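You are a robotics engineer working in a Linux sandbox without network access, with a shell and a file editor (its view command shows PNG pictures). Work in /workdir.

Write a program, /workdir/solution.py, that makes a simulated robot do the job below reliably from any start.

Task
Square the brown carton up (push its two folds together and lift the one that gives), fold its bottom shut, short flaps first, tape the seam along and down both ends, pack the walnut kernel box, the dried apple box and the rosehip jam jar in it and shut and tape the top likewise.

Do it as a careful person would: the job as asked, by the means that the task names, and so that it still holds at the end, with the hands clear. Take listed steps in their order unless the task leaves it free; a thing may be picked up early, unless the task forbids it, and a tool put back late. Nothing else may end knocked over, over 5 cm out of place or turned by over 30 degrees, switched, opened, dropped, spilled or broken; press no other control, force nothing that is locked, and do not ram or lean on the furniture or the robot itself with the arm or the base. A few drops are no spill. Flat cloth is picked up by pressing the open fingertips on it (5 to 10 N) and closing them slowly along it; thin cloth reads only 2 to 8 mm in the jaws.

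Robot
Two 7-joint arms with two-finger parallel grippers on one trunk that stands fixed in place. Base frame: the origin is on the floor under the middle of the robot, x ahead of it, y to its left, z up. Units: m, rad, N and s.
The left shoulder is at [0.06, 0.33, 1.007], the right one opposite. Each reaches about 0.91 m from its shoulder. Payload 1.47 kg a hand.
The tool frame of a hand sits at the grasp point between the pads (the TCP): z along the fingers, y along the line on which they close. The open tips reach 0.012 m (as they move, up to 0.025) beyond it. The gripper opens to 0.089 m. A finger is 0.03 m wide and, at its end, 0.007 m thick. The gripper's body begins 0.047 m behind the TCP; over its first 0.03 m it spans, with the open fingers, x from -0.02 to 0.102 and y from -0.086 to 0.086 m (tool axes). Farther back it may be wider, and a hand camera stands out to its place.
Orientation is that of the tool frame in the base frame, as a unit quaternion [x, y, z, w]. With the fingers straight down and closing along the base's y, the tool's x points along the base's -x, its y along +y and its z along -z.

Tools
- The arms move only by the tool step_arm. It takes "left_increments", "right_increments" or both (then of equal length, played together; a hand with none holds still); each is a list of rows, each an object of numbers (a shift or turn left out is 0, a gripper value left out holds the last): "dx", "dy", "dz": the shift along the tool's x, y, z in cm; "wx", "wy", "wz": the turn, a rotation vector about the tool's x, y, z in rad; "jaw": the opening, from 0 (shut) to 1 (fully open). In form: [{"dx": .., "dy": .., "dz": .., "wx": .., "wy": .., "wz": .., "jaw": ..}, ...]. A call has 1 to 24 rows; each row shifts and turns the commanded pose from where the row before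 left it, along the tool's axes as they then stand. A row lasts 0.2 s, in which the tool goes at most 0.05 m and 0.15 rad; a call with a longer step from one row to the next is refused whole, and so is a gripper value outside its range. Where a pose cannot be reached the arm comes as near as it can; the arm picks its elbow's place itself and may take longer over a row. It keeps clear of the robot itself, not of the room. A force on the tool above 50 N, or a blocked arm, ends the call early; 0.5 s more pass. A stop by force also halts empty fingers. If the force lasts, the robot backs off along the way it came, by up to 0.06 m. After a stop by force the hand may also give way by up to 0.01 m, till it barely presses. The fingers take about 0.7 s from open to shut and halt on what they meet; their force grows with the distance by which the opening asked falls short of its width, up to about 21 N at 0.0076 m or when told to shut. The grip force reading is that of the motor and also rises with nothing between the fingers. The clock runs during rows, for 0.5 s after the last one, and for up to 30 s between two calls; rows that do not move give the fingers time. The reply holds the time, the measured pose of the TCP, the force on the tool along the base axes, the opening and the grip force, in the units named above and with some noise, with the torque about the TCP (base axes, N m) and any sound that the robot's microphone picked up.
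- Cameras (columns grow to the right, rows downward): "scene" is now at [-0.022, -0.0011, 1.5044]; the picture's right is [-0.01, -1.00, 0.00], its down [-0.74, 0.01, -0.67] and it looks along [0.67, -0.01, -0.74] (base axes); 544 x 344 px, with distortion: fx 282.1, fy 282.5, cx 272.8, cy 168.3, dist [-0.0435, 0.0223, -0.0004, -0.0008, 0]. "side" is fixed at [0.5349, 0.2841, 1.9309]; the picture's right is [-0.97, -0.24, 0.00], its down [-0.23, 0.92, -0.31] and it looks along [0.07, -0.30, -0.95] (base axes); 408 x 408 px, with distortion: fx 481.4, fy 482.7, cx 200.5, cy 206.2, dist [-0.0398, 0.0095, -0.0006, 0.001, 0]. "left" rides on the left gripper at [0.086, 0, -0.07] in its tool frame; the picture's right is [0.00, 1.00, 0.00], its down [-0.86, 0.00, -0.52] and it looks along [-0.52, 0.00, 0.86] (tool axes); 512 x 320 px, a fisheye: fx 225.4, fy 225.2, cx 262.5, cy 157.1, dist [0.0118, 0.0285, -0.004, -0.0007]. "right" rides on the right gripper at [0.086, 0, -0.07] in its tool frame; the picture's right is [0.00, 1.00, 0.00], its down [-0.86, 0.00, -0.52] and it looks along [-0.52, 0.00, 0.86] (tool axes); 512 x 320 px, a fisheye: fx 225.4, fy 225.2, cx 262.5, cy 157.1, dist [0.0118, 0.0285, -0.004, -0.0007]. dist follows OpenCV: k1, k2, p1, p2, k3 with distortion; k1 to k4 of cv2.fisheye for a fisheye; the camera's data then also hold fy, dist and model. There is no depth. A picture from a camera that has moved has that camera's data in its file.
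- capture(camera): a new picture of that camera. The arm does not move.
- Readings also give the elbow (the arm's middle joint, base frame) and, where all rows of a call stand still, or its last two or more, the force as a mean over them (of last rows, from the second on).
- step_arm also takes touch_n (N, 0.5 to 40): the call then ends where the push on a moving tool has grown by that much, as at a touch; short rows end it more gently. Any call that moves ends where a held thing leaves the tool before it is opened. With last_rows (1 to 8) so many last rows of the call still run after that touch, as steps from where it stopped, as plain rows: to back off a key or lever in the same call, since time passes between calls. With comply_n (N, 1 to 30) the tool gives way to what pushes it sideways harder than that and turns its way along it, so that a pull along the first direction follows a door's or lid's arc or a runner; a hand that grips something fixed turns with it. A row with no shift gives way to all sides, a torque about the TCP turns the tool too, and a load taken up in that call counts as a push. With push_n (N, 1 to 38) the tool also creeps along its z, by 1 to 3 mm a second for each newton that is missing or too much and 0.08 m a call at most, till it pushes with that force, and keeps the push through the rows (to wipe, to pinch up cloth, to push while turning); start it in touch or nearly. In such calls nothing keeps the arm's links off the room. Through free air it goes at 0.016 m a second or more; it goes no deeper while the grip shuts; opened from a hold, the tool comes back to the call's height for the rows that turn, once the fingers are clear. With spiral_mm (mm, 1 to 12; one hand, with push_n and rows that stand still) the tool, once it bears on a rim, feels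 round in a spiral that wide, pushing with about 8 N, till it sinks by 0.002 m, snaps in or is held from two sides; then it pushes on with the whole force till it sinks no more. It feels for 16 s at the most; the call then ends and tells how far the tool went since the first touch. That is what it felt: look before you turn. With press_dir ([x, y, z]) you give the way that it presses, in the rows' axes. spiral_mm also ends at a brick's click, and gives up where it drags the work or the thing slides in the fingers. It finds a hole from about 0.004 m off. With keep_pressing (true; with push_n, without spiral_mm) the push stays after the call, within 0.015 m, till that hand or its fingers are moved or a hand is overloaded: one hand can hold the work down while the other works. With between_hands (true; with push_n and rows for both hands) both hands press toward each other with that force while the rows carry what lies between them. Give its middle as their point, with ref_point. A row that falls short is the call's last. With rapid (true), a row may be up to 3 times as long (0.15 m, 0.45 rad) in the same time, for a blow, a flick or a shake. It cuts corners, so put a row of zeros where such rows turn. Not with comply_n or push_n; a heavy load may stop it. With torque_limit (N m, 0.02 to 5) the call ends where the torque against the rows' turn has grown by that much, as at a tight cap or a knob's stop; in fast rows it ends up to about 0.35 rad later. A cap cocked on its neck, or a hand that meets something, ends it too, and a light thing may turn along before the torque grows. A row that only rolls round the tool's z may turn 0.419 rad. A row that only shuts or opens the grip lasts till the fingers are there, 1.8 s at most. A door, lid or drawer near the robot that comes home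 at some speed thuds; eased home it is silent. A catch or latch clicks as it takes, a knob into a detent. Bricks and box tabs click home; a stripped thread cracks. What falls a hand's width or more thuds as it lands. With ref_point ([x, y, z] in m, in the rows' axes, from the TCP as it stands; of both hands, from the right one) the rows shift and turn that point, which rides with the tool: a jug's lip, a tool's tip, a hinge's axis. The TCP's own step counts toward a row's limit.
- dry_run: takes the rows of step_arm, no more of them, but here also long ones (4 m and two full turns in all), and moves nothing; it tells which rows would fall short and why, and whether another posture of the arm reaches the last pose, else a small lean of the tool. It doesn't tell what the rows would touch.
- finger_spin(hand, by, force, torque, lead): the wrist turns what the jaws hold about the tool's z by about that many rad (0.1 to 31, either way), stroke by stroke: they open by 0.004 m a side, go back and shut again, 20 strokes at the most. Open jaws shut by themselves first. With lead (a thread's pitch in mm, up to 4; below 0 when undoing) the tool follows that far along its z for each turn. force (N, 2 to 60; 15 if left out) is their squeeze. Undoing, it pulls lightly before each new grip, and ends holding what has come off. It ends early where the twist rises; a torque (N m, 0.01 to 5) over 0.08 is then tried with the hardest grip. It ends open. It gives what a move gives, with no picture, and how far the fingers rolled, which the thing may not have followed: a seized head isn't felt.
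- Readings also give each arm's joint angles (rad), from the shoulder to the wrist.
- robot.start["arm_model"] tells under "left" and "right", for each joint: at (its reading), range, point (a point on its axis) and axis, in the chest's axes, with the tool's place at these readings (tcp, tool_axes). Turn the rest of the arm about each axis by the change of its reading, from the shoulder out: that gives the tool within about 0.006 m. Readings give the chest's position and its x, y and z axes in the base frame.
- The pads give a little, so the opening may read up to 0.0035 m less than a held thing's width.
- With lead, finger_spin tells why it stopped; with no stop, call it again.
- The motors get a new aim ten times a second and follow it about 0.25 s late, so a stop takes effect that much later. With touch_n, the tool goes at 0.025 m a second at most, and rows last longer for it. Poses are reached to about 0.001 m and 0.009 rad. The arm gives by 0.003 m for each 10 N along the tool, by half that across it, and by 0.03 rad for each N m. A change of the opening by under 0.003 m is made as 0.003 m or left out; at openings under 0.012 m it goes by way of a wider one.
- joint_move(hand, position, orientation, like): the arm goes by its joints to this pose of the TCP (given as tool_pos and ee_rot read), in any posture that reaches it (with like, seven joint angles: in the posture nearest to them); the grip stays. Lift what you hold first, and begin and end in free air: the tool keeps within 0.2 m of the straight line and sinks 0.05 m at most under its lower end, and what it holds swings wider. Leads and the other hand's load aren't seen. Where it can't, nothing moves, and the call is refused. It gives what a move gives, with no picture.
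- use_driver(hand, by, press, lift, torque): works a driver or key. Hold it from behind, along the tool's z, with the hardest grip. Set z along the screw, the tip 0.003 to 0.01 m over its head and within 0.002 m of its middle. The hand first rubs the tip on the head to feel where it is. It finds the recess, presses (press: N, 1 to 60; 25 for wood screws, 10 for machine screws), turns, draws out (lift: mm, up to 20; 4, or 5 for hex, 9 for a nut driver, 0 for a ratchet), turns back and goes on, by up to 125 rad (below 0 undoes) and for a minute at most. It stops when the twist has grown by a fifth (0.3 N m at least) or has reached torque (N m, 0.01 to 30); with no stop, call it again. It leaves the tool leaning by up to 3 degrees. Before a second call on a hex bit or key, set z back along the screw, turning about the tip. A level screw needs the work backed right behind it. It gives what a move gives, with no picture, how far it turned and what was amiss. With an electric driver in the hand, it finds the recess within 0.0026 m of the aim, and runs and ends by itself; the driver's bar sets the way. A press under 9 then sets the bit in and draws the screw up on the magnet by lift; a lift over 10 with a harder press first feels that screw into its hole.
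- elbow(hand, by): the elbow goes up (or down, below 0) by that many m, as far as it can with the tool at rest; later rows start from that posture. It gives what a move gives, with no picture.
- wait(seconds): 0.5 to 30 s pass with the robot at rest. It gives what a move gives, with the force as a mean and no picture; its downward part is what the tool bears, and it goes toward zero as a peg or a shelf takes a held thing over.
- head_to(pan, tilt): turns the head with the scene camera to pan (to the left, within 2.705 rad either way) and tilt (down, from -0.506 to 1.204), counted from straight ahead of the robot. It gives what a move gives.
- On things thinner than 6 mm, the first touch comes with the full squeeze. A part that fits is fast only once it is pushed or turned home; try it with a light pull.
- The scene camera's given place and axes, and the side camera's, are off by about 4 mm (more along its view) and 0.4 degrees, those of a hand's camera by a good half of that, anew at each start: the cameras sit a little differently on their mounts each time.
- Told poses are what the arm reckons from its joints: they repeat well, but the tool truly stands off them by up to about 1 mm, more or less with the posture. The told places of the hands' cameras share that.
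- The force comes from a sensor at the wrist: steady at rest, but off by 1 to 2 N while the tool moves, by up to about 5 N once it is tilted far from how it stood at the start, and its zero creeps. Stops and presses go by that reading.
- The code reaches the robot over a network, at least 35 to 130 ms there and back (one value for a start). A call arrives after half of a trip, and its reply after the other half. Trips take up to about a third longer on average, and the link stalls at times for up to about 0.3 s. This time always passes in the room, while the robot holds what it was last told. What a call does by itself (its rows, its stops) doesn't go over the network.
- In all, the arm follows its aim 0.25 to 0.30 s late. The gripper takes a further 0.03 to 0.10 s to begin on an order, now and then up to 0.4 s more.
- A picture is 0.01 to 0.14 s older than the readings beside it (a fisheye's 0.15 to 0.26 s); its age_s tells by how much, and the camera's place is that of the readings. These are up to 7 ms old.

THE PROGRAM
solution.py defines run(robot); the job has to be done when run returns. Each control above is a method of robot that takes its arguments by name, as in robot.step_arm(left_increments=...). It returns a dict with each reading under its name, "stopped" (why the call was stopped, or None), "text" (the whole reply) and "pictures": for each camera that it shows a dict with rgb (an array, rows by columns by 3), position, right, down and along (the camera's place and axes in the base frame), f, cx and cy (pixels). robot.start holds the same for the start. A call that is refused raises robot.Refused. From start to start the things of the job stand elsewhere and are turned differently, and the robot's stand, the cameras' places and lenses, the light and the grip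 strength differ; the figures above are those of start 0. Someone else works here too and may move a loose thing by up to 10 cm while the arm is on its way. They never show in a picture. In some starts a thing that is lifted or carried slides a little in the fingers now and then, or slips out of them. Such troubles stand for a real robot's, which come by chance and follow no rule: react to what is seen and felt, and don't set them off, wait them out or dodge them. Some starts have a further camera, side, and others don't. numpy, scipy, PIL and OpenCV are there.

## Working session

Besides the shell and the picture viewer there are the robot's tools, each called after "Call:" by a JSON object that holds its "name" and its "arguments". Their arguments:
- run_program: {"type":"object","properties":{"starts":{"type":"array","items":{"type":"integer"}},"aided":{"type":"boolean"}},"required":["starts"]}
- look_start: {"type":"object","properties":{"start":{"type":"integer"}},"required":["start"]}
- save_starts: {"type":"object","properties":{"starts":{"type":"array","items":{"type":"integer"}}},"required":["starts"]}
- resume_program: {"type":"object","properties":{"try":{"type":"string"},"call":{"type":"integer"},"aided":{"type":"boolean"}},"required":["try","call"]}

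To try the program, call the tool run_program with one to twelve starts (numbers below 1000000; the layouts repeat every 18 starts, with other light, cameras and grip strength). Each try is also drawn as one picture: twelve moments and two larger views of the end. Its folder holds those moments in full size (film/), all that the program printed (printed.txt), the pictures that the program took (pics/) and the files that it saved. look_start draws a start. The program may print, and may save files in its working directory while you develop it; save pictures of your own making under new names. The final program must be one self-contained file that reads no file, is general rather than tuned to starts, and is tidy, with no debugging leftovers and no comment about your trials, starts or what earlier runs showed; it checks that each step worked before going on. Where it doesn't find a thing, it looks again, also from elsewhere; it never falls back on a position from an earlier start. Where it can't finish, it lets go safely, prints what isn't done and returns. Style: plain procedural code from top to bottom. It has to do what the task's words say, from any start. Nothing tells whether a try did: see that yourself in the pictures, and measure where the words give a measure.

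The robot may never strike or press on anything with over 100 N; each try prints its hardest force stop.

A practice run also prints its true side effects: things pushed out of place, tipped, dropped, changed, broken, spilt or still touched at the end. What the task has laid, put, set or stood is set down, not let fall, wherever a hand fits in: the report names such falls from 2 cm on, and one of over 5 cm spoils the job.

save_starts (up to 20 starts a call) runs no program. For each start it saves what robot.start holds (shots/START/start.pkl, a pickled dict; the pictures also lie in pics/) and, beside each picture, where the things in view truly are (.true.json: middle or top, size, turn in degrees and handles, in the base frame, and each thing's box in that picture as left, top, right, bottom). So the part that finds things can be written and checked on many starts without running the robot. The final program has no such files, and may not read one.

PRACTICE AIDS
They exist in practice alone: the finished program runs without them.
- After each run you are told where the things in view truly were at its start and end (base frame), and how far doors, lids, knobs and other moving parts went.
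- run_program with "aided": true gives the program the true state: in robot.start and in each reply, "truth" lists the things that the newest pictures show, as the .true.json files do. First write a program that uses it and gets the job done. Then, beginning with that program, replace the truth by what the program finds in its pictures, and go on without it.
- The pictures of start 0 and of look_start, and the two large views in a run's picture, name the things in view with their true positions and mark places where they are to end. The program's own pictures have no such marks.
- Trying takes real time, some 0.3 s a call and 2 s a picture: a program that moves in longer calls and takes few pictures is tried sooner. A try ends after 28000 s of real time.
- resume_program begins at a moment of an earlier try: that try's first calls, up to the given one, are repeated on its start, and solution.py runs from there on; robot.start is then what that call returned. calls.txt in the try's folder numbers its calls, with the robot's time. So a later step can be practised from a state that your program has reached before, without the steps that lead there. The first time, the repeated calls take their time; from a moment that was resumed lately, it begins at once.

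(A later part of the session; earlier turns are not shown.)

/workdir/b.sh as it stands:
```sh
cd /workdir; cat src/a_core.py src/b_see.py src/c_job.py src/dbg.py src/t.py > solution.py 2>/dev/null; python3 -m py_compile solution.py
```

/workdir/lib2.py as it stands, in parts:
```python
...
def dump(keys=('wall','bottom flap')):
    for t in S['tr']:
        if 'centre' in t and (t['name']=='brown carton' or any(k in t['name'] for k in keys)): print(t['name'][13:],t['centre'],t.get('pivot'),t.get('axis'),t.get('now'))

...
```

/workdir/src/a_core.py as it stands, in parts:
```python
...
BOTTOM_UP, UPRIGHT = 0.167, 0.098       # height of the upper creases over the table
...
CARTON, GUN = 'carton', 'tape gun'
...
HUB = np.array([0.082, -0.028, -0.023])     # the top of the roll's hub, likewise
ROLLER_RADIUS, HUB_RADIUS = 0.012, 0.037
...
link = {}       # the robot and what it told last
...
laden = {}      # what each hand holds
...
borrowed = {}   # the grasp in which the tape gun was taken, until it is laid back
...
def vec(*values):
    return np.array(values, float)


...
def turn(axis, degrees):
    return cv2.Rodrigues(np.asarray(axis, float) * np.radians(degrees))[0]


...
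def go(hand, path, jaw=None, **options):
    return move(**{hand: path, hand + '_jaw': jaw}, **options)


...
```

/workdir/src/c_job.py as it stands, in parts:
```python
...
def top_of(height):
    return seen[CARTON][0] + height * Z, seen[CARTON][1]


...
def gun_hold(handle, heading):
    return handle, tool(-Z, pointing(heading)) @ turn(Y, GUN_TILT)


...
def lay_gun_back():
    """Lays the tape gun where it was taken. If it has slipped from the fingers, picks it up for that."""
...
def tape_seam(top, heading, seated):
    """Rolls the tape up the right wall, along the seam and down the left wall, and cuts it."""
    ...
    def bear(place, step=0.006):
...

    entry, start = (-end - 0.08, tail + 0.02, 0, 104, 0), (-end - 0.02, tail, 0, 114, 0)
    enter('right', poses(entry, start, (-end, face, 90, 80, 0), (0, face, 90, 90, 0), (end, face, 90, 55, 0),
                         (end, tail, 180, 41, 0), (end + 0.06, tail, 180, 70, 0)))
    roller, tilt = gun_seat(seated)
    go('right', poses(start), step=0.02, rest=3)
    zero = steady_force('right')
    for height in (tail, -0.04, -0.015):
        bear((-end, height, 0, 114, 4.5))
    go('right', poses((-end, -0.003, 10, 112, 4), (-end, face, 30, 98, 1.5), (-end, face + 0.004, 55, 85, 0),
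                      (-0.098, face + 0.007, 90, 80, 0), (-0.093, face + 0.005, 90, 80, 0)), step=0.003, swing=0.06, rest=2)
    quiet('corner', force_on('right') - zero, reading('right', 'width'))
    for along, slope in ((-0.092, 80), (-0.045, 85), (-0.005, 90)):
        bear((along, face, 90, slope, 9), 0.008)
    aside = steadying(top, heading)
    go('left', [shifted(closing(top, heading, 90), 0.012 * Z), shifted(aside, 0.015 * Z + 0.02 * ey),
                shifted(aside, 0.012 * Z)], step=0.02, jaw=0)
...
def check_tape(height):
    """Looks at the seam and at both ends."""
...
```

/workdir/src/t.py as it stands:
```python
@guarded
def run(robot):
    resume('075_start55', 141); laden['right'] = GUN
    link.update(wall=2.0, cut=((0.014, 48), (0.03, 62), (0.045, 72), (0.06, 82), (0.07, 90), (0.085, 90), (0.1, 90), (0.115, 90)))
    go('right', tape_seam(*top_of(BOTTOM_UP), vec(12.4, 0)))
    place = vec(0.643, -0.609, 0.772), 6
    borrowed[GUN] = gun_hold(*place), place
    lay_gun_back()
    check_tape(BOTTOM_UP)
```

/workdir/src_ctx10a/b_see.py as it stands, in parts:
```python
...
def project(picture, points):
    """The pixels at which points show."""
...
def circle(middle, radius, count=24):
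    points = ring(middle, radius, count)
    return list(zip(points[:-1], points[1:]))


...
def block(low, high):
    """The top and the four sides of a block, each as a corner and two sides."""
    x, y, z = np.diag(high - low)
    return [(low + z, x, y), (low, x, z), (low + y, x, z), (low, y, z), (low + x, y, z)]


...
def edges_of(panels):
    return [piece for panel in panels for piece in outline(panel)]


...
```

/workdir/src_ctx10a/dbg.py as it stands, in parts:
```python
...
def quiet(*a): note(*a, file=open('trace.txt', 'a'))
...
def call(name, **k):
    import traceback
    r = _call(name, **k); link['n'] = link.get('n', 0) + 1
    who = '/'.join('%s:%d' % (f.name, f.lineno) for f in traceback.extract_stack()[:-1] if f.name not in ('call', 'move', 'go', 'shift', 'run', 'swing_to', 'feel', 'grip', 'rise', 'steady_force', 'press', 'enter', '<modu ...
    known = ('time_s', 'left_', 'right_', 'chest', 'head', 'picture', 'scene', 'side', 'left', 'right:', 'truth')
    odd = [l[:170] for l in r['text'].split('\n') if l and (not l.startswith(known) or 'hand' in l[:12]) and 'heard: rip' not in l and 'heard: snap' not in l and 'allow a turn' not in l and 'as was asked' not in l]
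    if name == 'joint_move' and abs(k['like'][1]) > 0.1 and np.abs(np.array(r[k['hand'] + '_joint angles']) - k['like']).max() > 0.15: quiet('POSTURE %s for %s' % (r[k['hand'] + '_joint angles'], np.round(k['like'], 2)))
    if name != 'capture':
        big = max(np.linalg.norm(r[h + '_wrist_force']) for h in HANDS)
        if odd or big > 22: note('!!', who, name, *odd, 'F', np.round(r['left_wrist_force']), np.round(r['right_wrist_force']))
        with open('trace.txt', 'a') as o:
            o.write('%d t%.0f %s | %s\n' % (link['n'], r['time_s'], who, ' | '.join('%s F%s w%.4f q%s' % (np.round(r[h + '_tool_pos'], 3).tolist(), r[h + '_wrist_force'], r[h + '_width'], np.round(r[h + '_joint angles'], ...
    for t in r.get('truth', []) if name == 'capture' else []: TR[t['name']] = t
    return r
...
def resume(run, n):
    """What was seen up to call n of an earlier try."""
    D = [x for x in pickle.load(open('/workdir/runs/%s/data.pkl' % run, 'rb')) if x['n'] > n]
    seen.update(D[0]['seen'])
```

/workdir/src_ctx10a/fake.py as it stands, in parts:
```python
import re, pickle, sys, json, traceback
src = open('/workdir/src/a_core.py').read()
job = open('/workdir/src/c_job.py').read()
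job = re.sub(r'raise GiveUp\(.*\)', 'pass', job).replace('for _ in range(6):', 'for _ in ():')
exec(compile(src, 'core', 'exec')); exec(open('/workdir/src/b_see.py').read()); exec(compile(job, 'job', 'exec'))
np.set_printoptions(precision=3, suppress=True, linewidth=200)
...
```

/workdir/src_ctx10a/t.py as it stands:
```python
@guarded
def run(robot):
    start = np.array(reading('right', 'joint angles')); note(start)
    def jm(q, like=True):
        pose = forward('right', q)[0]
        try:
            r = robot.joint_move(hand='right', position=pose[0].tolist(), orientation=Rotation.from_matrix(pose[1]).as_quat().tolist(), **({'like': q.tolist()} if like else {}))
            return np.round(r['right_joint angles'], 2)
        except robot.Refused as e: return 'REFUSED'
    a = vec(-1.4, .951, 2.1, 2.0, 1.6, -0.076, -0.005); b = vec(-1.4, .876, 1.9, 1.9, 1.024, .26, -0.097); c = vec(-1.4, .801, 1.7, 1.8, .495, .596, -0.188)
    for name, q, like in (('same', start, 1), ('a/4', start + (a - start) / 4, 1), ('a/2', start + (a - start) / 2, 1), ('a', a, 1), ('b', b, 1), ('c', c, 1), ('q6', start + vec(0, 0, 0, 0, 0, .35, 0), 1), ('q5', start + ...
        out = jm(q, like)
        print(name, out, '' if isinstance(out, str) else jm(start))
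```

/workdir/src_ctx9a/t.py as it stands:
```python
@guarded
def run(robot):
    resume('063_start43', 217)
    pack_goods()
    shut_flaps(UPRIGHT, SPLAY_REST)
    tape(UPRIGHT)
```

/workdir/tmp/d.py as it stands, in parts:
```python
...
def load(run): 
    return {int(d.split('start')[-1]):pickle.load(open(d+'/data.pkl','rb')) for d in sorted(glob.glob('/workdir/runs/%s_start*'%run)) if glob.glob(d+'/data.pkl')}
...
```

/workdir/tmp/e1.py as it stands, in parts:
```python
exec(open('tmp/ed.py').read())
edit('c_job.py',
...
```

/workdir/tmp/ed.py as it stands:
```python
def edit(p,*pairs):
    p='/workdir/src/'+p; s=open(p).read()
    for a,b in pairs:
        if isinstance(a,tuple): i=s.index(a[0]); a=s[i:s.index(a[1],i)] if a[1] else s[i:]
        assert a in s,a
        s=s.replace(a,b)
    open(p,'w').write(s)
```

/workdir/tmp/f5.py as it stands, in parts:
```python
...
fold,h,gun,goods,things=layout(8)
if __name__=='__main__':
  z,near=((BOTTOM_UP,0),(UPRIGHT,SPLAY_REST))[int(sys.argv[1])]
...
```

View /workdir/tmp/a.png

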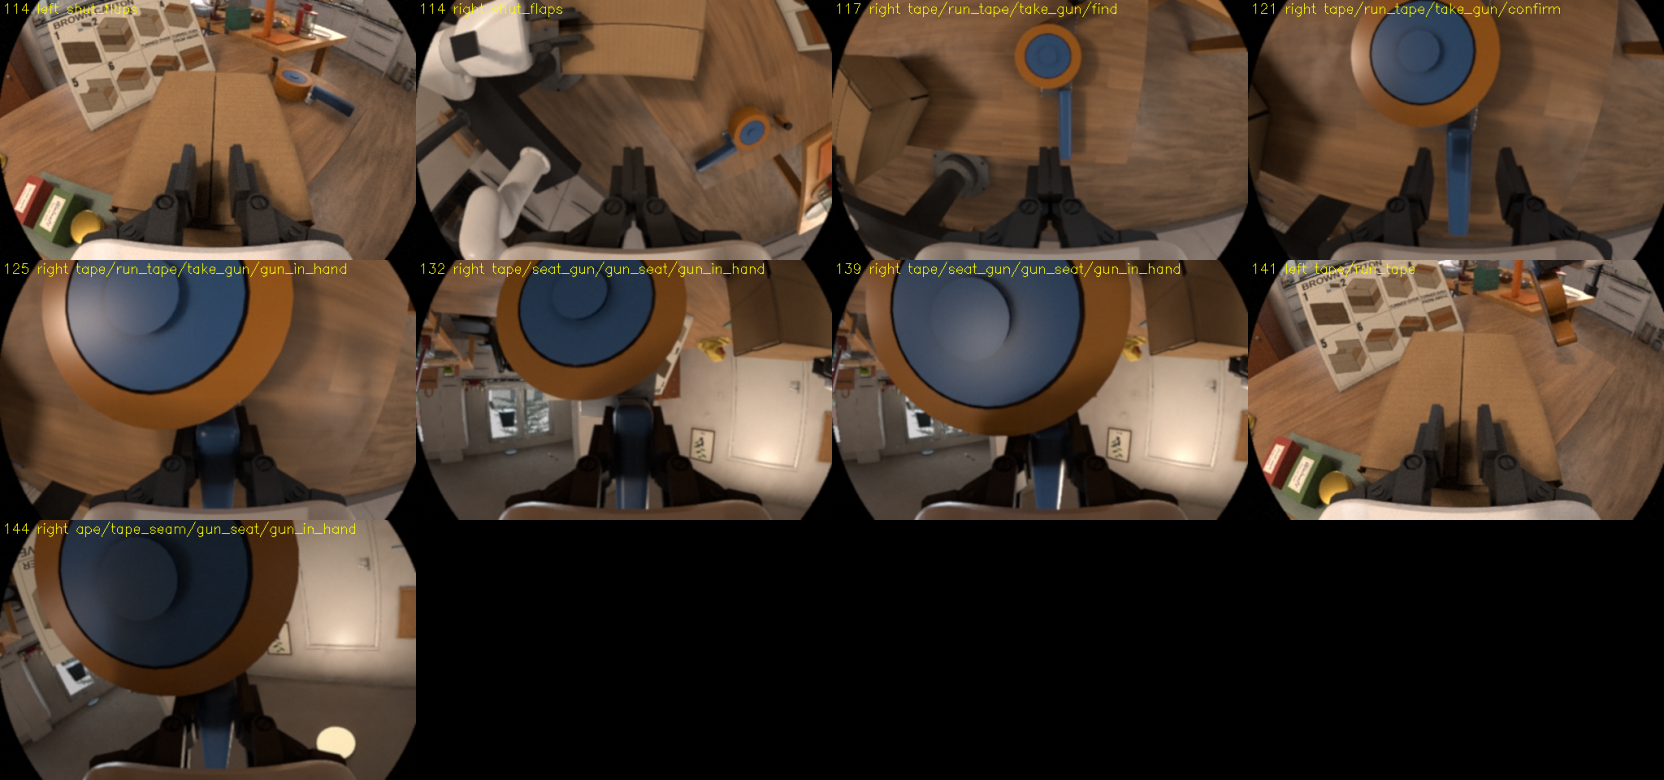

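```bash
cd /workdir && cat > tmp/g2.py <<'EOF'
import glob,re,sys
for r in sorted(sum([glob.glob('runs/%s*'%a) for a in sys.argv[1:]],[])):
    L=open(r+'/trace.txt').read().split('\n'); out=[]; hand=''
    for i,l in enumerate(L):
        if 'in hand' in l: hand=l.split('hand')[1]
        if ' bear [-0.102' in l:
            if hand: out.append([hand]); hand=''
            f=[float(x) for x in re.findall(r'\] \[(.*?)\]',l)[0].split()]; out[-1].append('%.1f'%((f[0]**2+f[1]**2)**.5))
    for o in out: print(r[5:],*o)
EOF
python3 tmp/g2.py 072 075; cat > tmp/e.py <<'EOF'
exec(open('tmp/ed.py').read())
edit('c_job.py',
("bear((-end, height, 0, 114, 4.5))", "bear((-end, height, 0, 114, link.get('first', 4.5)))"),
("re.findall('heard: (\\w+)'", "re.findall(r'heard: (\\w+)'"),
)
EOF
python3 tmp/e.py; sed -i 's/link.update(wall=2.0,/link.update(first=5.5, wall=2.0,/' src/t.py; sh b.sh
```

```text
072_start47  [-0.0013 0.0018 10.8] 1.6 3.1 3.9 2.8 4.5 4.7
072_start47  [0.0000 0.0013 10.8] 1.6 2.8 3.9 3.3 4.0 4.2
072_start48  [-0.0010 0.0025 13.2] 1.6 6.7 4.3 4.3 4.2
072_start49  [-0.0005 0.0020 13.2] 1.5 6.1 4.6 4.2 4.4
072_start49  [-0.0008 0.0015 13.2] 1.5 5.9 5.2 4.5 4.4 4.3
072_start51  [-0.0037 0.0010 9.5] 1.6 4.4 3.5 4.4 4.3
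072_start51  [-0.0010 0.0018 13.6] 1.7 5.3 4.8 4.4 4.4
072_start51  [-0.0015 0.0015 13.2] 1.7 1.3 0.1 0.7 1.8 0.5 0.6
072_start51  [-0.0013 0.0010 15.9] 1.6 1.5 0.5 0.4 1.8 0.5 1.1
072_start51  [-0.0005 0.0010 11.4] 1.7 1.7 1.2 1.2 1.1 0.7 0.4
072_start52  [-0.0008 0.0025 12.7] 1.6 1.5 3.7 4.2 3.8 5.0 3.9
072_start52  [-0.0008 0.0027 12.3] 1.6 4.4 3.6 4.5 4.2
072_start53  [0.0003 -0.0018 13.4] 1.6 4.4 3.8 3.9 4.3
072_start53  [0.0000 -0.0015 12.1] 1.6 6.1 4.4 4.2 4.4
075_start48  [-0.0015 0.0027 10.4] 1.6 4.8 4.2 4.2
075_start51  [-0.0013 0.0013 10.8] 1.6 3.9 3.5 3.8 4.4 3.8 4.1
075_start51  [-0.0018 0.0015 13.8] 1.7 4.9 4.0 4.0
075_start54  [0.0015 0.0040 14.8] 1.5 2.7 4.1 3.2 4.1 4.1
075_start54  [-0.0025 0.0032 8.6] 1.5 5.4 4.9 4.5 5.0
075_start55  [-0.0055 0.0040 10.2] 1.4 3.6 3.9 3.4 4.2 3.8 4.4
075_start56  [0.0000 0.0013 10.6] 1.6 3.5 4.0 4.1 3.7 4.5
075_start56  [-0.0003 0.0010 12.3] 1.6 0.3 2.6 3.4 3.7 4.5 4.0 4.1
075_start57  [-0.0015 0.0008 8.9] 1.5 4.6 3.5 4.9 4.3
075_start57  [-0.0005 0.0008 9.9] 1.5 0.4 3.1 3.8 4.1 3.5 4.5 4.2
```

Call:
{"name": "resume_program", "arguments": {"try": "075_start55", "call": 141, "aided": true}}

```text
start 55: the program ran to its end; ended at 316 s after 35 calls; force stops 0; side effects: parcel back bottom is still touched; parcel gun is still touched; picture: runs/077_start55/film.png
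truly, at the start (base frame, m): brown carton middle [0.655, -0.252, 0.742], turned -67.0 degrees; walnut kernel box middle [0.689, 0.058, 0.769], turned 137.0 degrees; brown carton inside top [0.616, -0.268, 0.813], turned -67.0 degrees; dried apple box middle [0.754, 0.128, 0.767], turned 142.0 degrees; rosehip jam jar middle [0.626, -0.009, 0.781], turned 147.0 degrees; brown carton front bottom flap middle [0.578, -0.284, 0.742], turned to 0.0 degrees (shut 90.0, open 0.0); brown carton left bottom flap middle [0.569, -0.255, 0.748], turned to 0.0 degrees (shut 90.0, open 0.0); brown carton back bottom flap middle [0.632, -0.413, 0.751], turned to 0.0 degrees (shut 90.0, open 0.0); brown carton left wall middle [0.643, -0.224, 0.748], turned to 2.0 degrees (shut 90.0, open 0.0); produce board middle [0.691, 0.061, 0.744], turned 137.0 degrees; brown carton back wall middle [0.709, -0.381, 0.751], turned to 178.0 degrees (shut 90.0, open 0.0); blue tape gun middle [0.688, -0.581, 0.769], turned 7.0 degrees; brown carton left top flap middle [0.717, -0.193, 0.748], turned to 0.0 degrees (shut 90.0, open 0.0); brown carton front top flap middle [0.732, -0.219, 0.742], turned to 0.0 degrees (shut 90.0, open 0.0); brown carton back top flap middle [0.786, -0.348, 0.751], turned to 0.0 degrees (shut 90.0, open 0.0)
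truly, at the end (base frame, m): brown carton middle [0.522, -0.191, 0.859], turned -61.0 degrees; walnut kernel box middle [0.691, 0.059, 0.769], turned 137.0 degrees; brown carton inside top [0.585, -0.157, 0.901], turned -61.0 degrees; dried apple box middle [0.755, 0.129, 0.767], turned 142.0 degrees; rosehip jam jar middle [0.628, -0.008, 0.781], turned 147.0 degrees; brown carton back bottom flap middle [0.62, -0.145, 0.907], turned to 90.4 degrees (shut 90.0, open 0.0); brown carton left bottom flap middle [0.553, -0.102, 0.903], turned to 90.0 degrees (shut 90.0, open 0.0); brown carton back wall middle [0.651, -0.128, 0.859], turned to 92.8 degrees (shut 90.0, open 0.0); blue tape gun middle [0.488, -0.096, 1.026], turned -31.0 degrees; brown carton right bottom flap middle [0.619, -0.217, 0.903], turned to 90.7 degrees (shut 90.0, open 0.0); brown carton front bottom flap middle [0.54, -0.181, 0.936], turned to 34.6 degrees (shut 90.0, open 0.0); brown carton left wall middle [0.538, -0.07, 0.859], turned to 87.2 degrees (shut 90.0, open 0.0); brown carton left top flap middle [0.538, -0.071, 0.779], turned to 1.1 degrees (shut 90.0, open 0.0); brown carton front top flap middle [0.521, -0.191, 0.775], turned to -0.4 degrees (shut 90.0, open 0.0); brown carton right top flap middle [0.635, -0.249, 0.779], turned to -0.0 degrees (shut 90.0, open 0.0); produce board middle [0.693, 0.062, 0.744], turned 137.0 degrees
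truly, parts that move: brown carton front bottom flap turns from 90 (shut) to 0 (open) degrees: 0 at the start, 0 to 90.3 on the way, 34.6 at the end; brown carton left bottom flap turns from 90 (shut) to 0 (open) degrees: 0 at the start, 0 to 90.1 on the way, 90 at the end; brown carton back bottom flap turns from 90 (shut) to 0 (open) degrees: 0 at the start, 0 to 90.4 on the way, 90.4 at the end; brown carton left wall turns from 90 (shut) to 0 (open) degrees: 2 at the start, 2 to 87.8 on the way, 87.2 at the end; brown carton back wall turns from 90 (shut) to 0 (open) degrees: 178 at the start, 92.2 to 178 on the way, 92.8 at the end; brown carton left top flap turns from 90 (shut) to 0 (open) degrees: 0 at the start, 0 to 1.1 on the way, 1.1 at the end; brown carton front top flap turns from 90 (shut) to 0 (open) degrees: 0 at the start, -0.4 to 0.7 on the way, -0.4 at the end; brown carton back top flap turns from 90 (shut) to 0 (open) degrees: 0 at the start, 0 to 0 on the way, 0 at the end
#20 !! tape_seam:1215 step_arm F [-4.0 4.0 24.0] [3.0 -4.0 -4.0]
#22 !! tape_seam:1219/bear:1190 step_arm F [-8.0 6.0 22.0] [6.0 -7.0 -6.0]
#23 !! tape_seam:1219/bear:1190 step_arm F [-8.0 6.0 22.0] [6.0 -6.0 -4.0]
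#24 !! tape_seam:1219/bear:1190 step_arm F [-7.0 6.0 22.0] [5.0 -5.0 1.000]
#25 !! tape_seam:1219/bear:1190 step_arm F [-7.0 5.0 22.0] [4.0 -4.0 4.0]
#26 !! tape_seam:1219/bear:1190 step_arm F [-7.0 4.0 22.0] [6.0 -2.0 1.000]
#27 !! tape_seam:1219/bear:1190 step_arm F [-7.0 4.0 22.0] [5.0 -1.000 3.0]
#28 !! tape_seam:1220 step_arm F [-6.0 3.0 21.0] [4.0 3.0 13.0]
#29 !! tape_seam:1220 step_arm F [-6.0 3.0 21.0] [4.0 3.0 13.0]
#35 GIVEUP the roller does not bear on the carton
```

```bash
cd /workdir && grep '^#' runs/077*/trace.txt | cut -c1-120
```

```text
#3 in hand [-0.0055 0.0037 10.4] 1.4
#6 bear [-0.102 -0.0620 0 114 5.5] [3.6 -2.5 0.0000] 0.0219 []
#7 bear [-0.102 -0.0620 0 114 5.5] [3.8 -2.9 -0.100] 0.0219 []
#8 bear [-0.102 -0.0400 0 114 5.5] [3.3 -3.0 -0.600] 0.0224 []
#9 bear [-0.102 -0.0400 0 114 5.5] [3.7 -3.5 0.1000] 0.0224 []
#10 bear [-0.102 -0.0150 0 114 5.5] [3.5 -3.2 -0.600] 0.0227 []
#13 corner [0.300 -0.300 -0.600] 0.0219
#14 bear [-0.0920 0.0020 90 80 9] [2.4 -3.4 7.1] 0.0219 []
#15 bear [-0.0920 0.0020 90 80 9] [2.2 -3.1 9.0] 0.0219 []
#16 bear [-0.0450 0.0020 90 85 9] [4.8 -3.4 7.9] 0.0292 []
#17 bear [-0.0050 0.0020 90 90 9] [5.6 -4.4 8.6] 0.0367 []
#22 bear [0.0400 0.0020 90 80 8] [5.7 -7.0 -1.8] 0.0332 []
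#23 bear [0.0400 0.0020 90 80 8] [5.7 -6.0 0.400] 0.0332 []
#24 bear [0.0400 0.0020 90 80 8] [4.4 -5.1 5.6] 0.0332 []
#25 bear [0.0400 0.0020 90 80 8] [3.7 -4.5 8.2] 0.0335 []
#26 bear [0.0850 0.0020 90 60 8] [5.3 -1.6 5.9] 0.0248 []
#27 bear [0.0850 0.0020 90 60 8] [4.9 -1.100 7.9] 0.0248 []
#29 corner [3.9 3.1 17.6] 0.0321
#30 bear [0.102 -0.0120 180 41 2.0] [3.3 0.600 9.8] 0.0300 []
#31 bear [0.102 -0.0120 180 41 2.0] [0.300 1.8 10.5] 0.0300 []
#32 bear [0.102 -0.0120 180 41 2.0] [-0.300 1.7 9.9] 0.0300 []
#33 bear [0.102 -0.0120 180 41 2.0] [1.000 1.200 8.4] 0.0300 []
#34 bear [0.102 -0.0120 180 41 2.0] [0.900 0.600 7.7] 0.0300 []
#35 bear [0.102 -0.0120 180 41 2.0] [-0.200 0.100 8.3] 0.0300 []
```

```bash
cd /workdir && cat > tmp/g3.py <<'EOF'
import glob,pickle,sys,numpy as np
for r in sorted(sum([glob.glob('runs/%s*'%a) for a in sys.argv[1:]],[])):
    o=[]
    for d in pickle.load(open(r+'/data.pkl','rb')):
        if 'gun_in_hand' in d['tag'] and 'blue tape gun' in d['truth']:
            p,R=d['poses']['right']; c=R.T@(np.array(d['truth']['blue tape gun']['centre'])-p)
            o.append('%s%s'%('T' if 'tape_seam' in d['tag'] else 's' if 'seat_gun' in d['tag'] else 'g',np.round(c*1000).astype(int).tolist()))
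    print(r[5:],' '.join(o).replace(', ',' '))
EOF
python3 tmp/g3.py 075 072_start5; python3 - <<'EOF'
import pickle
D=pickle.load(open('/workdir/runs/075_start55/data.pkl','rb'))
print([d['truth'].get('blue tape gun') for d in D if d['n']==144])
EOF
grep -o 'heard[^"]*' -r runs/0[2-4]*/printed.txt | sort | uniq -c | sort -rn | head -5
```

```text
072_start51 g[45 -17 12] s[43 -18 31] s[42 -17 12] T[42 -17 12] g[45 -17 13] s[45 -17 35] s[46 -17 13] T[45 -17 14] g[44 -17 13] s[45 -17 33] s[44 -17 12] T[45 -17 12] g[45 -17 12] s[40 -17 41] s[45 -17 18] T[44 -18 18] g[46 -18 13] s[45 -17 33] s[46 -18 12] T[46 -17 11]
072_start52 g[44 -17 12] s[44 -18 33] s[43 -18 13] T[43 -17 12] g[45 -17 12] s[43 -18 33] s[43 -17 12] T[43 -17 12]
072_start53 g[43 -19 13] s[44 -16 15] T[45 -17 14] g[43 -19 13] s[44 -16 14] T[44 -17 13]
075_start48 g[48 -18 13] s[46 -17 34] s[46 -17 12] T[47 -17 12]
075_start51 g[46 -17 13] s[46 -17 33] s[45 -17 12] T[45 -17 12] g[44 -18 13] s[43 -17 34] s[44 -17 14] T[44 -17 13]
075_start54 g[43 -18 13] s[43 -17 32] s[43 -17 14] T[43 -17 14] g[42 -18 13] s[42 -17 19] s[40 -17 10] T[40 -17 9]
075_start55 g[44 -18 12] s[40 -17 32] s[40 -17 13] T[40 -17 13] g[44 -17 12] s[44 -17 32]
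075_start56 g[47 -18 13] s[47 -18 34] s[47 -17 12] T[47 -18 12] g[46 -18 14] s[46 -17 34] s[46 -17 13] T[47 -17 13]
075_start57 g[40 -17 12] s[43 -18 24] s[40 -18 10] T[40 -18 10] g[40 -17 12] s[42 -18 26] s[41 -18 11] T[41 -18 11]
[{'name': 'blue tape gun', 'centre': [0.836, -0.368, 0.992], 'size': [0.307, 0.125, 0.058], 'yaw': -179.0, 'tilt': 80, 'foot_top_z': [0.825, 1.159], 'handles': [[0.851, -0.357, 1.086]]}]
      1 runs/036_start0/printed.txt:heard: snap
```

```bash
cd /workdir && python3 - <<'EOF'
from PIL import Image
import glob
fs=sorted(glob.glob('runs/077_start55/film/*')); print(fs)
fs=fs[4:12]
ims=[Image.open(f).crop((200,40,440,240)).resize((420,350),Image.LANCZOS) for f in fs]
w,h=ims[0].size
o=Image.new('RGB',(4*w,2*h))
for i,m in enumerate(ims): o.paste(m,((i%4)*w,(i//4)*h))
o.save('tmp/a.png')
EOF
cat runs/077_start55/calls.txt | awk '{printf "%s:%s ", $1,$2}' | cut -c1-400
```

```text
['runs/077_start55/film/00_243s.png', 'runs/077_start55/film/01_243s.png', 'runs/077_start55/film/02_256s.png', 'runs/077_start55/film/03_256s.png', 'runs/077_start55/film/04_271s.png', 'runs/077_start55/film/05_271s.png', 'runs/077_start55/film/06_285s.png', 'runs/077_start55/film/07_285s.png', 'runs/077_start55/film/08_306s.png', 'runs/077_start55/film/09_306s.png', 'runs/077_start55/film/10_316s.png', 'runs/077_start55/film/11_316s.png']
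1:1.0 2:2.5 3:3.9 4:5.5 5:7.0 6:8.1 7:9.4 8:10.8 9:12.2 10:13.6 11:15.0 12:16.4 13:17.5 14:17.6 15:23.6 16:25.6 17:27.5 18:27.5 19:31.4 20:32.7 21:34.1 22:35.6 23:37.0 24:38.8 25:39.9 26:39.9 27:40.8 28:45.7 29:48.0 30:49.6 31:52.1 32:57.6 33:60.4 34:61.8 35:64.6 36:66.4 37:68.2 38:69.4 39:71.2 40:72.6 41:74.0 42:75.3 43:77.8 44:78.8 45:80.3 46:81.9 47:83.4 48:85.2 49:86.2 50:92.4 51:93.8 52:95.2 
```

View /workdir/tmp/a.png

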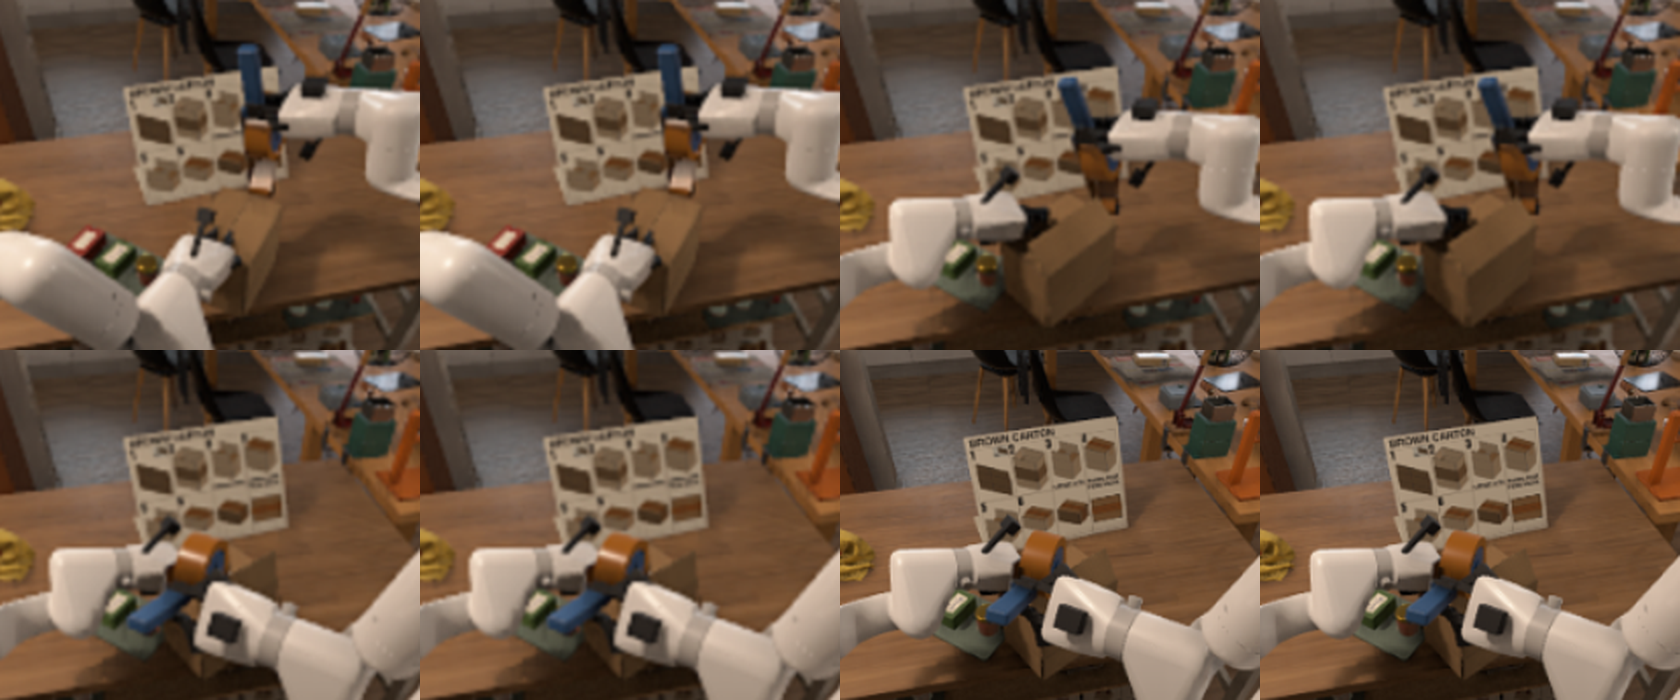

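```bash
cd /workdir && grep 'in hand\|tape/run_tape carton\|take_gun/confirm' runs/075_start54/trace.txt | head -6 | cut -c1-130; cat > src/t.py <<'EOF'
@guarded
def run(robot):
    resume('075_start54', 141); laden['right'] = GUN
    link.update(wall=2.0, cut=((0.014, 48), (0.03, 62), (0.045, 72), (0.06, 82), (0.07, 90), (0.085, 90), (0.1, 90), (0.115, 90)))
    go('right', tape_seam(*top_of(BOTTOM_UP), vec(12.4, 0)))
    place = vec(0.675, -0.533, 0.772), -1
    borrowed[GUN] = gun_hold(*place), place
    lay_gun_back()
    check_tape(BOTTOM_UP)
EOF
python3 - <<'EOF'
exec(open('tmp/ed.py').read())
edit('c_job.py',(", re.findall(r'heard: (\\w+)', link['reply']['text']))", ")"))
edit('dbg.py',("    if name != 'capture':\n        big","    heard = [l for l in r['text'].split('\\n') if 'heard' in l]\n    if heard: quiet(*heard)\n    if name != 'capture':\n        big"))
EOF
sh b.sh
```

```text
#122 see tape/run_tape/take_gun/confirm tape gun (0.675 -0.529 -1) q1.40 moved 2 err 1 -0 -0.7 
#126 in hand [0.0010 0.0027 13.2] 1.5
#132 in hand [0.0123 0.0027 38.0] 1.7
#139 in hand [0.0010 0.0030 15.1] 1.5
#141 see tape/run_tape carton (0.615 -0.197 52) q0.33 moved 4 err 5 -5 -0.7 bb=90 bt=3 fb=90 lb=90 lw=88 rb=90
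#144 in hand [0.0015 0.0040 14.8] 1.5
```

Call:
{"name": "resume_program", "arguments": {"try": "075_start54", "call": 141, "aided": true}}

```text
start 54: the program ran to its end; ended at 366 s after 61 calls; force stops 0; side effects: none; picture: runs/078_start54/film.png
truly, at the start (base frame, m): brown carton middle [0.674, -0.18, 0.742], turned -90.0 degrees; walnut kernel box middle [0.626, 0.177, 0.769], turned -15.0 degrees; brown carton inside top [0.632, -0.18, 0.813], turned -90.0 degrees; dried apple box middle [0.601, 0.085, 0.767], turned -10.0 degrees; rosehip jam jar middle [0.65, 0.266, 0.781], turned -5.0 degrees; brown carton left bottom flap middle [0.595, -0.15, 0.748], turned to 0.0 degrees (shut 90.0, open 0.0); brown carton front bottom flap middle [0.591, -0.18, 0.742], turned to 0.0 degrees (shut 90.0, open 0.0); brown carton back bottom flap middle [0.591, -0.32, 0.751], turned to 0.0 degrees (shut 90.0, open 0.0); brown carton left wall middle [0.674, -0.15, 0.748], turned to 2.0 degrees (shut 90.0, open 0.0); brown carton back wall middle [0.674, -0.32, 0.751], turned to 178.0 degrees (shut 90.0, open 0.0); brown carton left top flap middle [0.754, -0.15, 0.748], turned to 0.0 degrees (shut 90.0, open 0.0); brown carton front top flap middle [0.758, -0.18, 0.742], turned to 0.0 degrees (shut 90.0, open 0.0); brown carton back top flap middle [0.758, -0.32, 0.751], turned to 0.0 degrees (shut 90.0, open 0.0)
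truly, at the end (base frame, m): brown carton middle [0.564, -0.252, 0.859], turned -37.0 degrees; walnut kernel box middle [0.626, 0.177, 0.769], turned -15.0 degrees; brown carton inside top [0.607, -0.195, 0.901], turned -37.0 degrees; dried apple box middle [0.601, 0.085, 0.767], turned -10.0 degrees; rosehip jam jar middle [0.65, 0.266, 0.781], turned -5.0 degrees; brown carton right bottom flap middle [0.663, -0.236, 0.903], turned to 89.9 degrees (shut 90.0, open 0.0); brown carton right wall middle [0.691, -0.258, 0.859], turned to 87.6 degrees (shut 90.0, open 0.0); brown carton left wall middle [0.528, -0.135, 0.859], turned to 87.6 degrees (shut 90.0, open 0.0); brown carton left bottom flap middle [0.556, -0.158, 0.903], turned to 89.9 degrees (shut 90.0, open 0.0); brown carton back bottom flap middle [0.633, -0.17, 0.907], turned to 90.2 degrees (shut 90.0, open 0.0); brown carton front bottom flap middle [0.585, -0.224, 0.907], turned to 90.2 degrees (shut 90.0, open 0.0); brown carton back wall middle [0.655, -0.141, 0.859], turned to 92.4 degrees (shut 90.0, open 0.0); brown carton left top flap middle [0.528, -0.135, 0.779], turned to 0.0 degrees (shut 90.0, open 0.0); brown carton right top flap middle [0.69, -0.259, 0.779], turned to -0.0 degrees (shut 90.0, open 0.0); brown carton back top flap middle [0.654, -0.142, 0.775], turned to 1.6 degrees (shut 90.0, open 0.0); brown carton front top flap middle [0.564, -0.253, 0.775], turned to -0.2 degrees (shut 90.0, open 0.0)
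truly, parts that move: brown carton left bottom flap turns from 90 (shut) to 0 (open) degrees: 0 at the start, 0 to 119.7 on the way, 89.9 at the end; brown carton front bottom flap turns from 90 (shut) to 0 (open) degrees: 0 at the start, -1.4 to 90.3 on the way, 90.2 at the end; brown carton back bottom flap turns from 90 (shut) to 0 (open) degrees: 0 at the start, -1.6 to 90.3 on the way, 90.2 at the end; brown carton left wall turns from 90 (shut) to 0 (open) degrees: 2 at the start, 2 to 135 on the way, 87.6 at the end; brown carton back wall turns from 90 (shut) to 0 (open) degrees: 178 at the start, 45 to 178 on the way, 92.4 at the end; brown carton left top flap turns from 90 (shut) to 0 (open) degrees: 0 at the start, 0 to 0 on the way, 0 at the end; brown carton front top flap turns from 90 (shut) to 0 (open) degrees: 0 at the start, -0.6 to 1.9 on the way, -0.2 at the end; brown carton back top flap turns from 90 (shut) to 0 (open) degrees: 0 at the start, 0 to 3.7 on the way, 1.6 at the end
#20 !! tape_seam:1215 step_arm F [-4.0 3.0 24.0] [2.0 0.0000 7.0]
#61 GIVEUP the tape does not lie along the seam and down both ends
```

```bash
cd /workdir && grep '^#' runs/078*/trace.txt | cut -c1-120
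```

```text
#3 in hand [0.0013 0.0040 14.8] 1.5
#6 bear [-0.102 -0.0620 0 114 4.5] [2.1 -2.0 -0.100] 0.0221
#7 bear [-0.102 -0.0620 0 114 4.5] [3.0 -2.3 0.0000] 0.0221
#8 bear [-0.102 -0.0620 0 114 4.5] [3.3 -2.7 0.200] 0.0221
#9 bear [-0.102 -0.0400 0 114 4.5] [2.9 -2.6 -0.700] 0.0221
#10 heard: rip
#10 bear [-0.102 -0.0150 0 114 4.5] [2.4 -2.5 -0.600] 0.0221
#11 heard: rip
#11 bear [-0.102 -0.0150 0 114 4.5] [3.4 -3.0 -0.400] 0.0221
#14 corner [-0.1000 -0.100 -0.200] 0.0221
#15 heard: rip
#15 bear [-0.0920 0.0020 90 80 9] [-0.400 -0.100 7.8] 0.0221
#16 heard: rip
#16 bear [-0.0450 0.0020 90 85 9] [-0.200 -0.100 7.8] 0.0221
#17 heard: rip
#17 bear [-0.0050 0.0020 90 90 9] [1.000 -0.400 9.5] 0.0221
#23 heard: rip, rip
#23 bear [0.0400 0.0020 90 80 8] [0.200 -0.800 7.3] 0.0221
#24 heard: rip, rip
#24 bear [0.0850 0.0020 90 60 8] [0.200 -0.500 7.3] 0.0221
#25 heard: rip
#26 corner [0.100 0.400 -0.100] 0.0221
#27 heard: rip
#27 bear [0.102 -0.0120 180 41 2.0] [-2.5 2.5 0.300] 0.0221
#28 bear [0.102 -0.0120 180 41 2.0] [-1.9 2.0 -0.400] 0.0221
#29 bear [0.102 -0.0120 180 41 2.0] [-1.200 1.6 0.100] 0.0221
#30 bear [0.102 -0.0350 180 41 2.0] [-1.5 1.4 -0.100] 0.0221
#31 bear [0.102 -0.0620 180 41 2.0] [-0.600 0.700 0.0000] 0.0221
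#32 bear [0.102 -0.0620 180 41 2.0] [-1.9 1.6 0.300] 0.0221
#33 bear [0.102 -0.0620 180 41 2.0] [-1.9 1.9 0.200] 0.0221
#34 bear [0.102 -0.0620 180 41 2.0] [-1.200 1.300 -0.100] 0.0221
#36 cut 0.0140 48 [-0.1000 0.200 0.100]
#37 cut 0.0300 62 [-0.1000 0.0000 0.100]
#38 cut 0.0450 72 [0.100 0.200 0.100]
#39 cut 0.0600 82 [-0.300 0.400 -0.400]
#40 cut 0.0700 90 [-1.9 2.0 6.1]
#41 heard: snap
#41 cut 0.0850 90 [0.100 0.0000 -0.100]
#61 see check_tape carton (0.612 -0.197 51) q0.20 moved 4 err 1 -2 -1.6 bb=90 fb=90 lb=90 lw=88 rb=90
#61 tape [0.752 0.843 1.052 -0.0180 -0.0185]
```

```bash
cd /workdir && cat > tmp/g3.py <<'EOF'
import glob,pickle,sys,re,numpy as np
for r in sorted(sum([glob.glob('runs/%s*'%a) for a in sys.argv[1:]],[])):
    o=[]; est={int(l.split()[0][1:]):[float(x) for x in re.findall(r'\[(.*?)\]',l)[0].split()] for l in open(r+'/trace.txt') if 'in hand' in l}
    for d in pickle.load(open(r+'/data.pkl','rb')):
        if 'gun_in_hand' in d['tag'] and 'blue tape gun' in d['truth'] and 'seat_gun' not in d['tag']:
            g=d['truth']['blue tape gun']
            p,R=d['poses']['right']; c=R.T@(np.array(g['centre'])-p); h=R.T@(np.array(g['handles'][0])-p); v=c-h
            tilt=np.degrees(np.arctan2(v[2],v[0])); e=est[d['n']]
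            o.append('%s true %.0f/%s x%.0f z%.0f est %.0f x%.0f |'%('T' if 'tape_seam' in d['tag'] else 'g',tilt,g.get('tilt',0),c[0]*1000,1000*(h[2]-h[0]*v[2]/v[0]),e[2],e[0]*1000))
    print(r[5:],' '.join(o[:4]).replace(', ',' '))
EOF
python3 tmp/g3.py 075 072 070
```

```text
Traceback (most recent call last):
  File "/workdir/tmp/g3.py", line 8, in <module>
    tilt=np.degrees(np.arctan2(v[2],v[0])); e=est[d['n']]
                                              ~~~^^^^^^^^
KeyError: 127
```

```bash
cd /workdir && sed -i "s/e=est\[d\['n'\]\]/e=est.get(d['n'],[0,0,0])/" tmp/g3.py && python3 tmp/g3.py 075 072
```

```text
072_start47 g true 12/0 x41 z3 est 12 x0 | T true 10/88 x41 z4 est 11 x-1 | g true 12/0 x42 z3 est 12 x0 | g true 12/0 x41 z3 est 12 x0 |
072_start48 g true 12/0 x48 z3 est 14 x0 | T true 11/89 x47 z5 est 13 x-1 |
072_start49 g true 12/0 x46 z4 est 13 x0 | T true 11/89 x45 z4 est 13 x-0 | g true 12/0 x46 z3 est 13 x0 | T true 11/89 x45 z4 est 13 x-1 |
072_start51 g true 12/0 x45 z3 est 13 x-0 | T true 2/80 x42 z10 est 10 x-4 | g true 12/0 x45 z4 est 14 x-0 | T true 11/89 x45 z5 est 14 x-1 |
072_start52 g true 12/0 x44 z3 est 12 x-0 | T true 11/89 x43 z4 est 13 x-1 | g true 12/0 x45 z3 est 12 x-0 | T true 11/89 x43 z4 est 12 x-1 |
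072_start53 g true 12/0 x43 z4 est 12 x1 | T true 14/92 x45 z3 est 13 x0 | g true 12/0 x43 z4 est 12 x0 | T true 13/90 x44 z3 est 12 x0 |
075_start48 g true 12/0 x48 z3 est 13 x0 | T true 8/86 x47 z5 est 10 x-2 |
075_start51 g true 12/0 x46 z3 est 13 x0 | T true 8/86 x45 z5 est 11 x-1 | g true 12/0 x44 z4 est 14 x-1 | T true 11/89 x44 z5 est 14 x-2 |
075_start54 g true 12/0 x43 z4 est 13 x1 | T true 13/91 x43 z4 est 15 x2 | g true 12/0 x42 z4 est 13 x-0 | T true 6/84 x40 z5 est 9 x-2 |
075_start55 g true 12/0 x44 z3 est 13 x-0 | T true 1/80 x40 z13 est 10 x-6 | g true 12/0 x44 z3 est 12 x0 |
075_start56 g true 12/0 x47 z3 est 12 x1 | T true 9/87 x47 z4 est 11 x0 | g true 12/0 x46 z4 est 13 x-0 | T true 11/89 x47 z4 est 12 x-0 |
075_start57 g true 12/0 x40 z4 est 11 x0 | T true 8/86 x40 z4 est 9 x-2 | g true 12/0 x40 z4 est 11 x1 | T true 10/88 x41 z4 est 10 x-0 |
```

```bash
cd /workdir && cat > tmp/h.py <<'EOF'
import glob,pickle,sys,re,time
exec(open('src/a_core.py').read()); exec(open('src/b_see.py').read())
np.set_printoptions(precision=1,suppress=True,linewidth=200)
import os
if not os.path.exists('tmp/hand.pkl'):
    S=[]
    for r in sorted(glob.glob('runs/07[025]*')):
        for d in pickle.load(open(r+'/data.pkl','rb')):
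            if 'gun_in_hand' in d['tag'] and 'blue tape gun' in d['truth'] and d['widths']['right']>0.01:
                g=d['truth']['blue tape gun']
                p,R=d['poses']['right']; c=R.T@(np.array(g['centre'])-p); h=R.T@(np.array(g['handles'][0])-p); v=c-h
                tilt=np.degrees(np.arctan2(v[2],v[0])); G=turn(Y,-tilt)
                o=G.T@c-vec(0.045,-0.0175,0.003)
                S.append(dict(run=r[5:],n=d['n'],tag='T' if 'tape_seam' in d['tag'] else 's' if 'seat_gun' in d['tag'] else 'g',pic=d['pics']['right'],pose=(p,R),width=d['widths']['right'],true=np.r_[o,tilt]))
    pickle.dump(S,open('tmp/hand.pkl','wb'))
S=pickle.load(open('tmp/hand.pkl','rb'))
def overlay(s,vals,lines,scale=2):
    im=cv2.resize(s['pic']['rgb'],None,fx=scale,fy=scale,interpolation=cv2.INTER_CUBIC); p,R=s['pose']; G=R@turn(Y,-vals[3])
    for a,b in project(s['pic'],p+G@vals[:3]+np.array(lines)@G.T): cv2.circle(im,tuple(np.round((a+0.5)*scale-0.5).astype(int)),1,(0,255,0),-1)
    return im
if __name__=='__main__' and sys.argv[1:]==['show']:
    print(len(S))
    for s in S:
        if s['run'] in('075_start55','072_start51','075_start54'): print(s['run'],s['n'],s['tag'],s['true']*vec(1000,1000,1000,1))
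    lines=circle(HUB,HUB_RADIUS,60)+circle(HUB,0.054,60)+circle(HUB-0.004*Z,0.016,30)+edges_of(block(vec(-0.105,-0.011,-0.012),vec(0.021,0.011,-0.012))[:1])
    pick=[s for s in S if s['run']=='075_start55'][:4]
    from PIL import Image
    ims=[overlay(s,s['true'],lines,1.6) for s in pick]
    Image.fromarray(np.vstack([np.hstack(ims[:2]),np.hstack(ims[2:])])).save('tmp/a.png')
EOF
python3 tmp/h.py show
```

```text
117
072_start51 125 g [ 1.7  0.2 -0.3 11.9]
072_start51 132 s [ 6.9 -0.1  5.8 25.9]
072_start51 139 s [-2.3  0.2  7.8  2. ]
072_start51 144 T [-2.2  0.5  7.4  2.2]
072_start51 407 g [ 2.1  0.1  0.5 12.1]
072_start51 414 s [11.4  0.4 -7.8 42.7]
072_start51 421 s [ 2.2  0.3  1.  11.1]
072_start51 426 T [ 1.6  0.6  1.6 11.5]
072_start51 479 g [ 1.3  0.4  0.8 12.1]
072_start51 486 s [10.5  0.4 -8.  42. ]
072_start51 492 s [ 0.5  0.4  1.3 10.3]
072_start51 497 T [ 1.3  0.5  1.2 10.4]
072_start51 525 g [ 1.8  0.  -0.1 11.9]
072_start51 532 s [11.3  0.2  4.3 38.5]
072_start51 538 s [1.7 0.2 9.  7.9]
072_start51 543 T [ 0.7 -0.3  8.7  8.1]
072_start51 572 g [ 2.4 -0.2  0.1 11.8]
072_start51 579 s [10.7  0.7 -8.7 41.9]
072_start51 585 s [ 1.8 -0.2  1.6  8.7]
072_start51 590 T [2.3 0.5 1.5 8.6]
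075_start54 126 g [-0.4 -0.1  0.5 12.1]
075_start54 132 s [ 8.5  0.2 -7.5 41.8]
075_start54 139 s [-0.2  0.3  1.1 12.9]
075_start54 144 T [ 0.3  0.2  1.1 13.2]
075_start54 395 g [-1.4 -0.5  0.6 12.2]
075_start54 401 s [ 1.4  0.4 -1.4 21.9]
075_start54 408 s [-3.7  0.2  2.2  6.2]
075_start54 413 T [-3.8  0.2  2.2  5.9]
075_start55 125 g [ 0.9 -0.  -0.4 12. ]
075_start55 132 s [ 4.8  0.5  7.4 26.8]
075_start55 139 s [-4.4  0.3  9.5  0.7]
075_start55 144 T [-4.5  0.2  9.5  1. ]
075_start55 197 g [ 1.   0.4 -0.4 11.9]
075_start55 203 s [ 9.4  0.3 -8.6 41.9]
```

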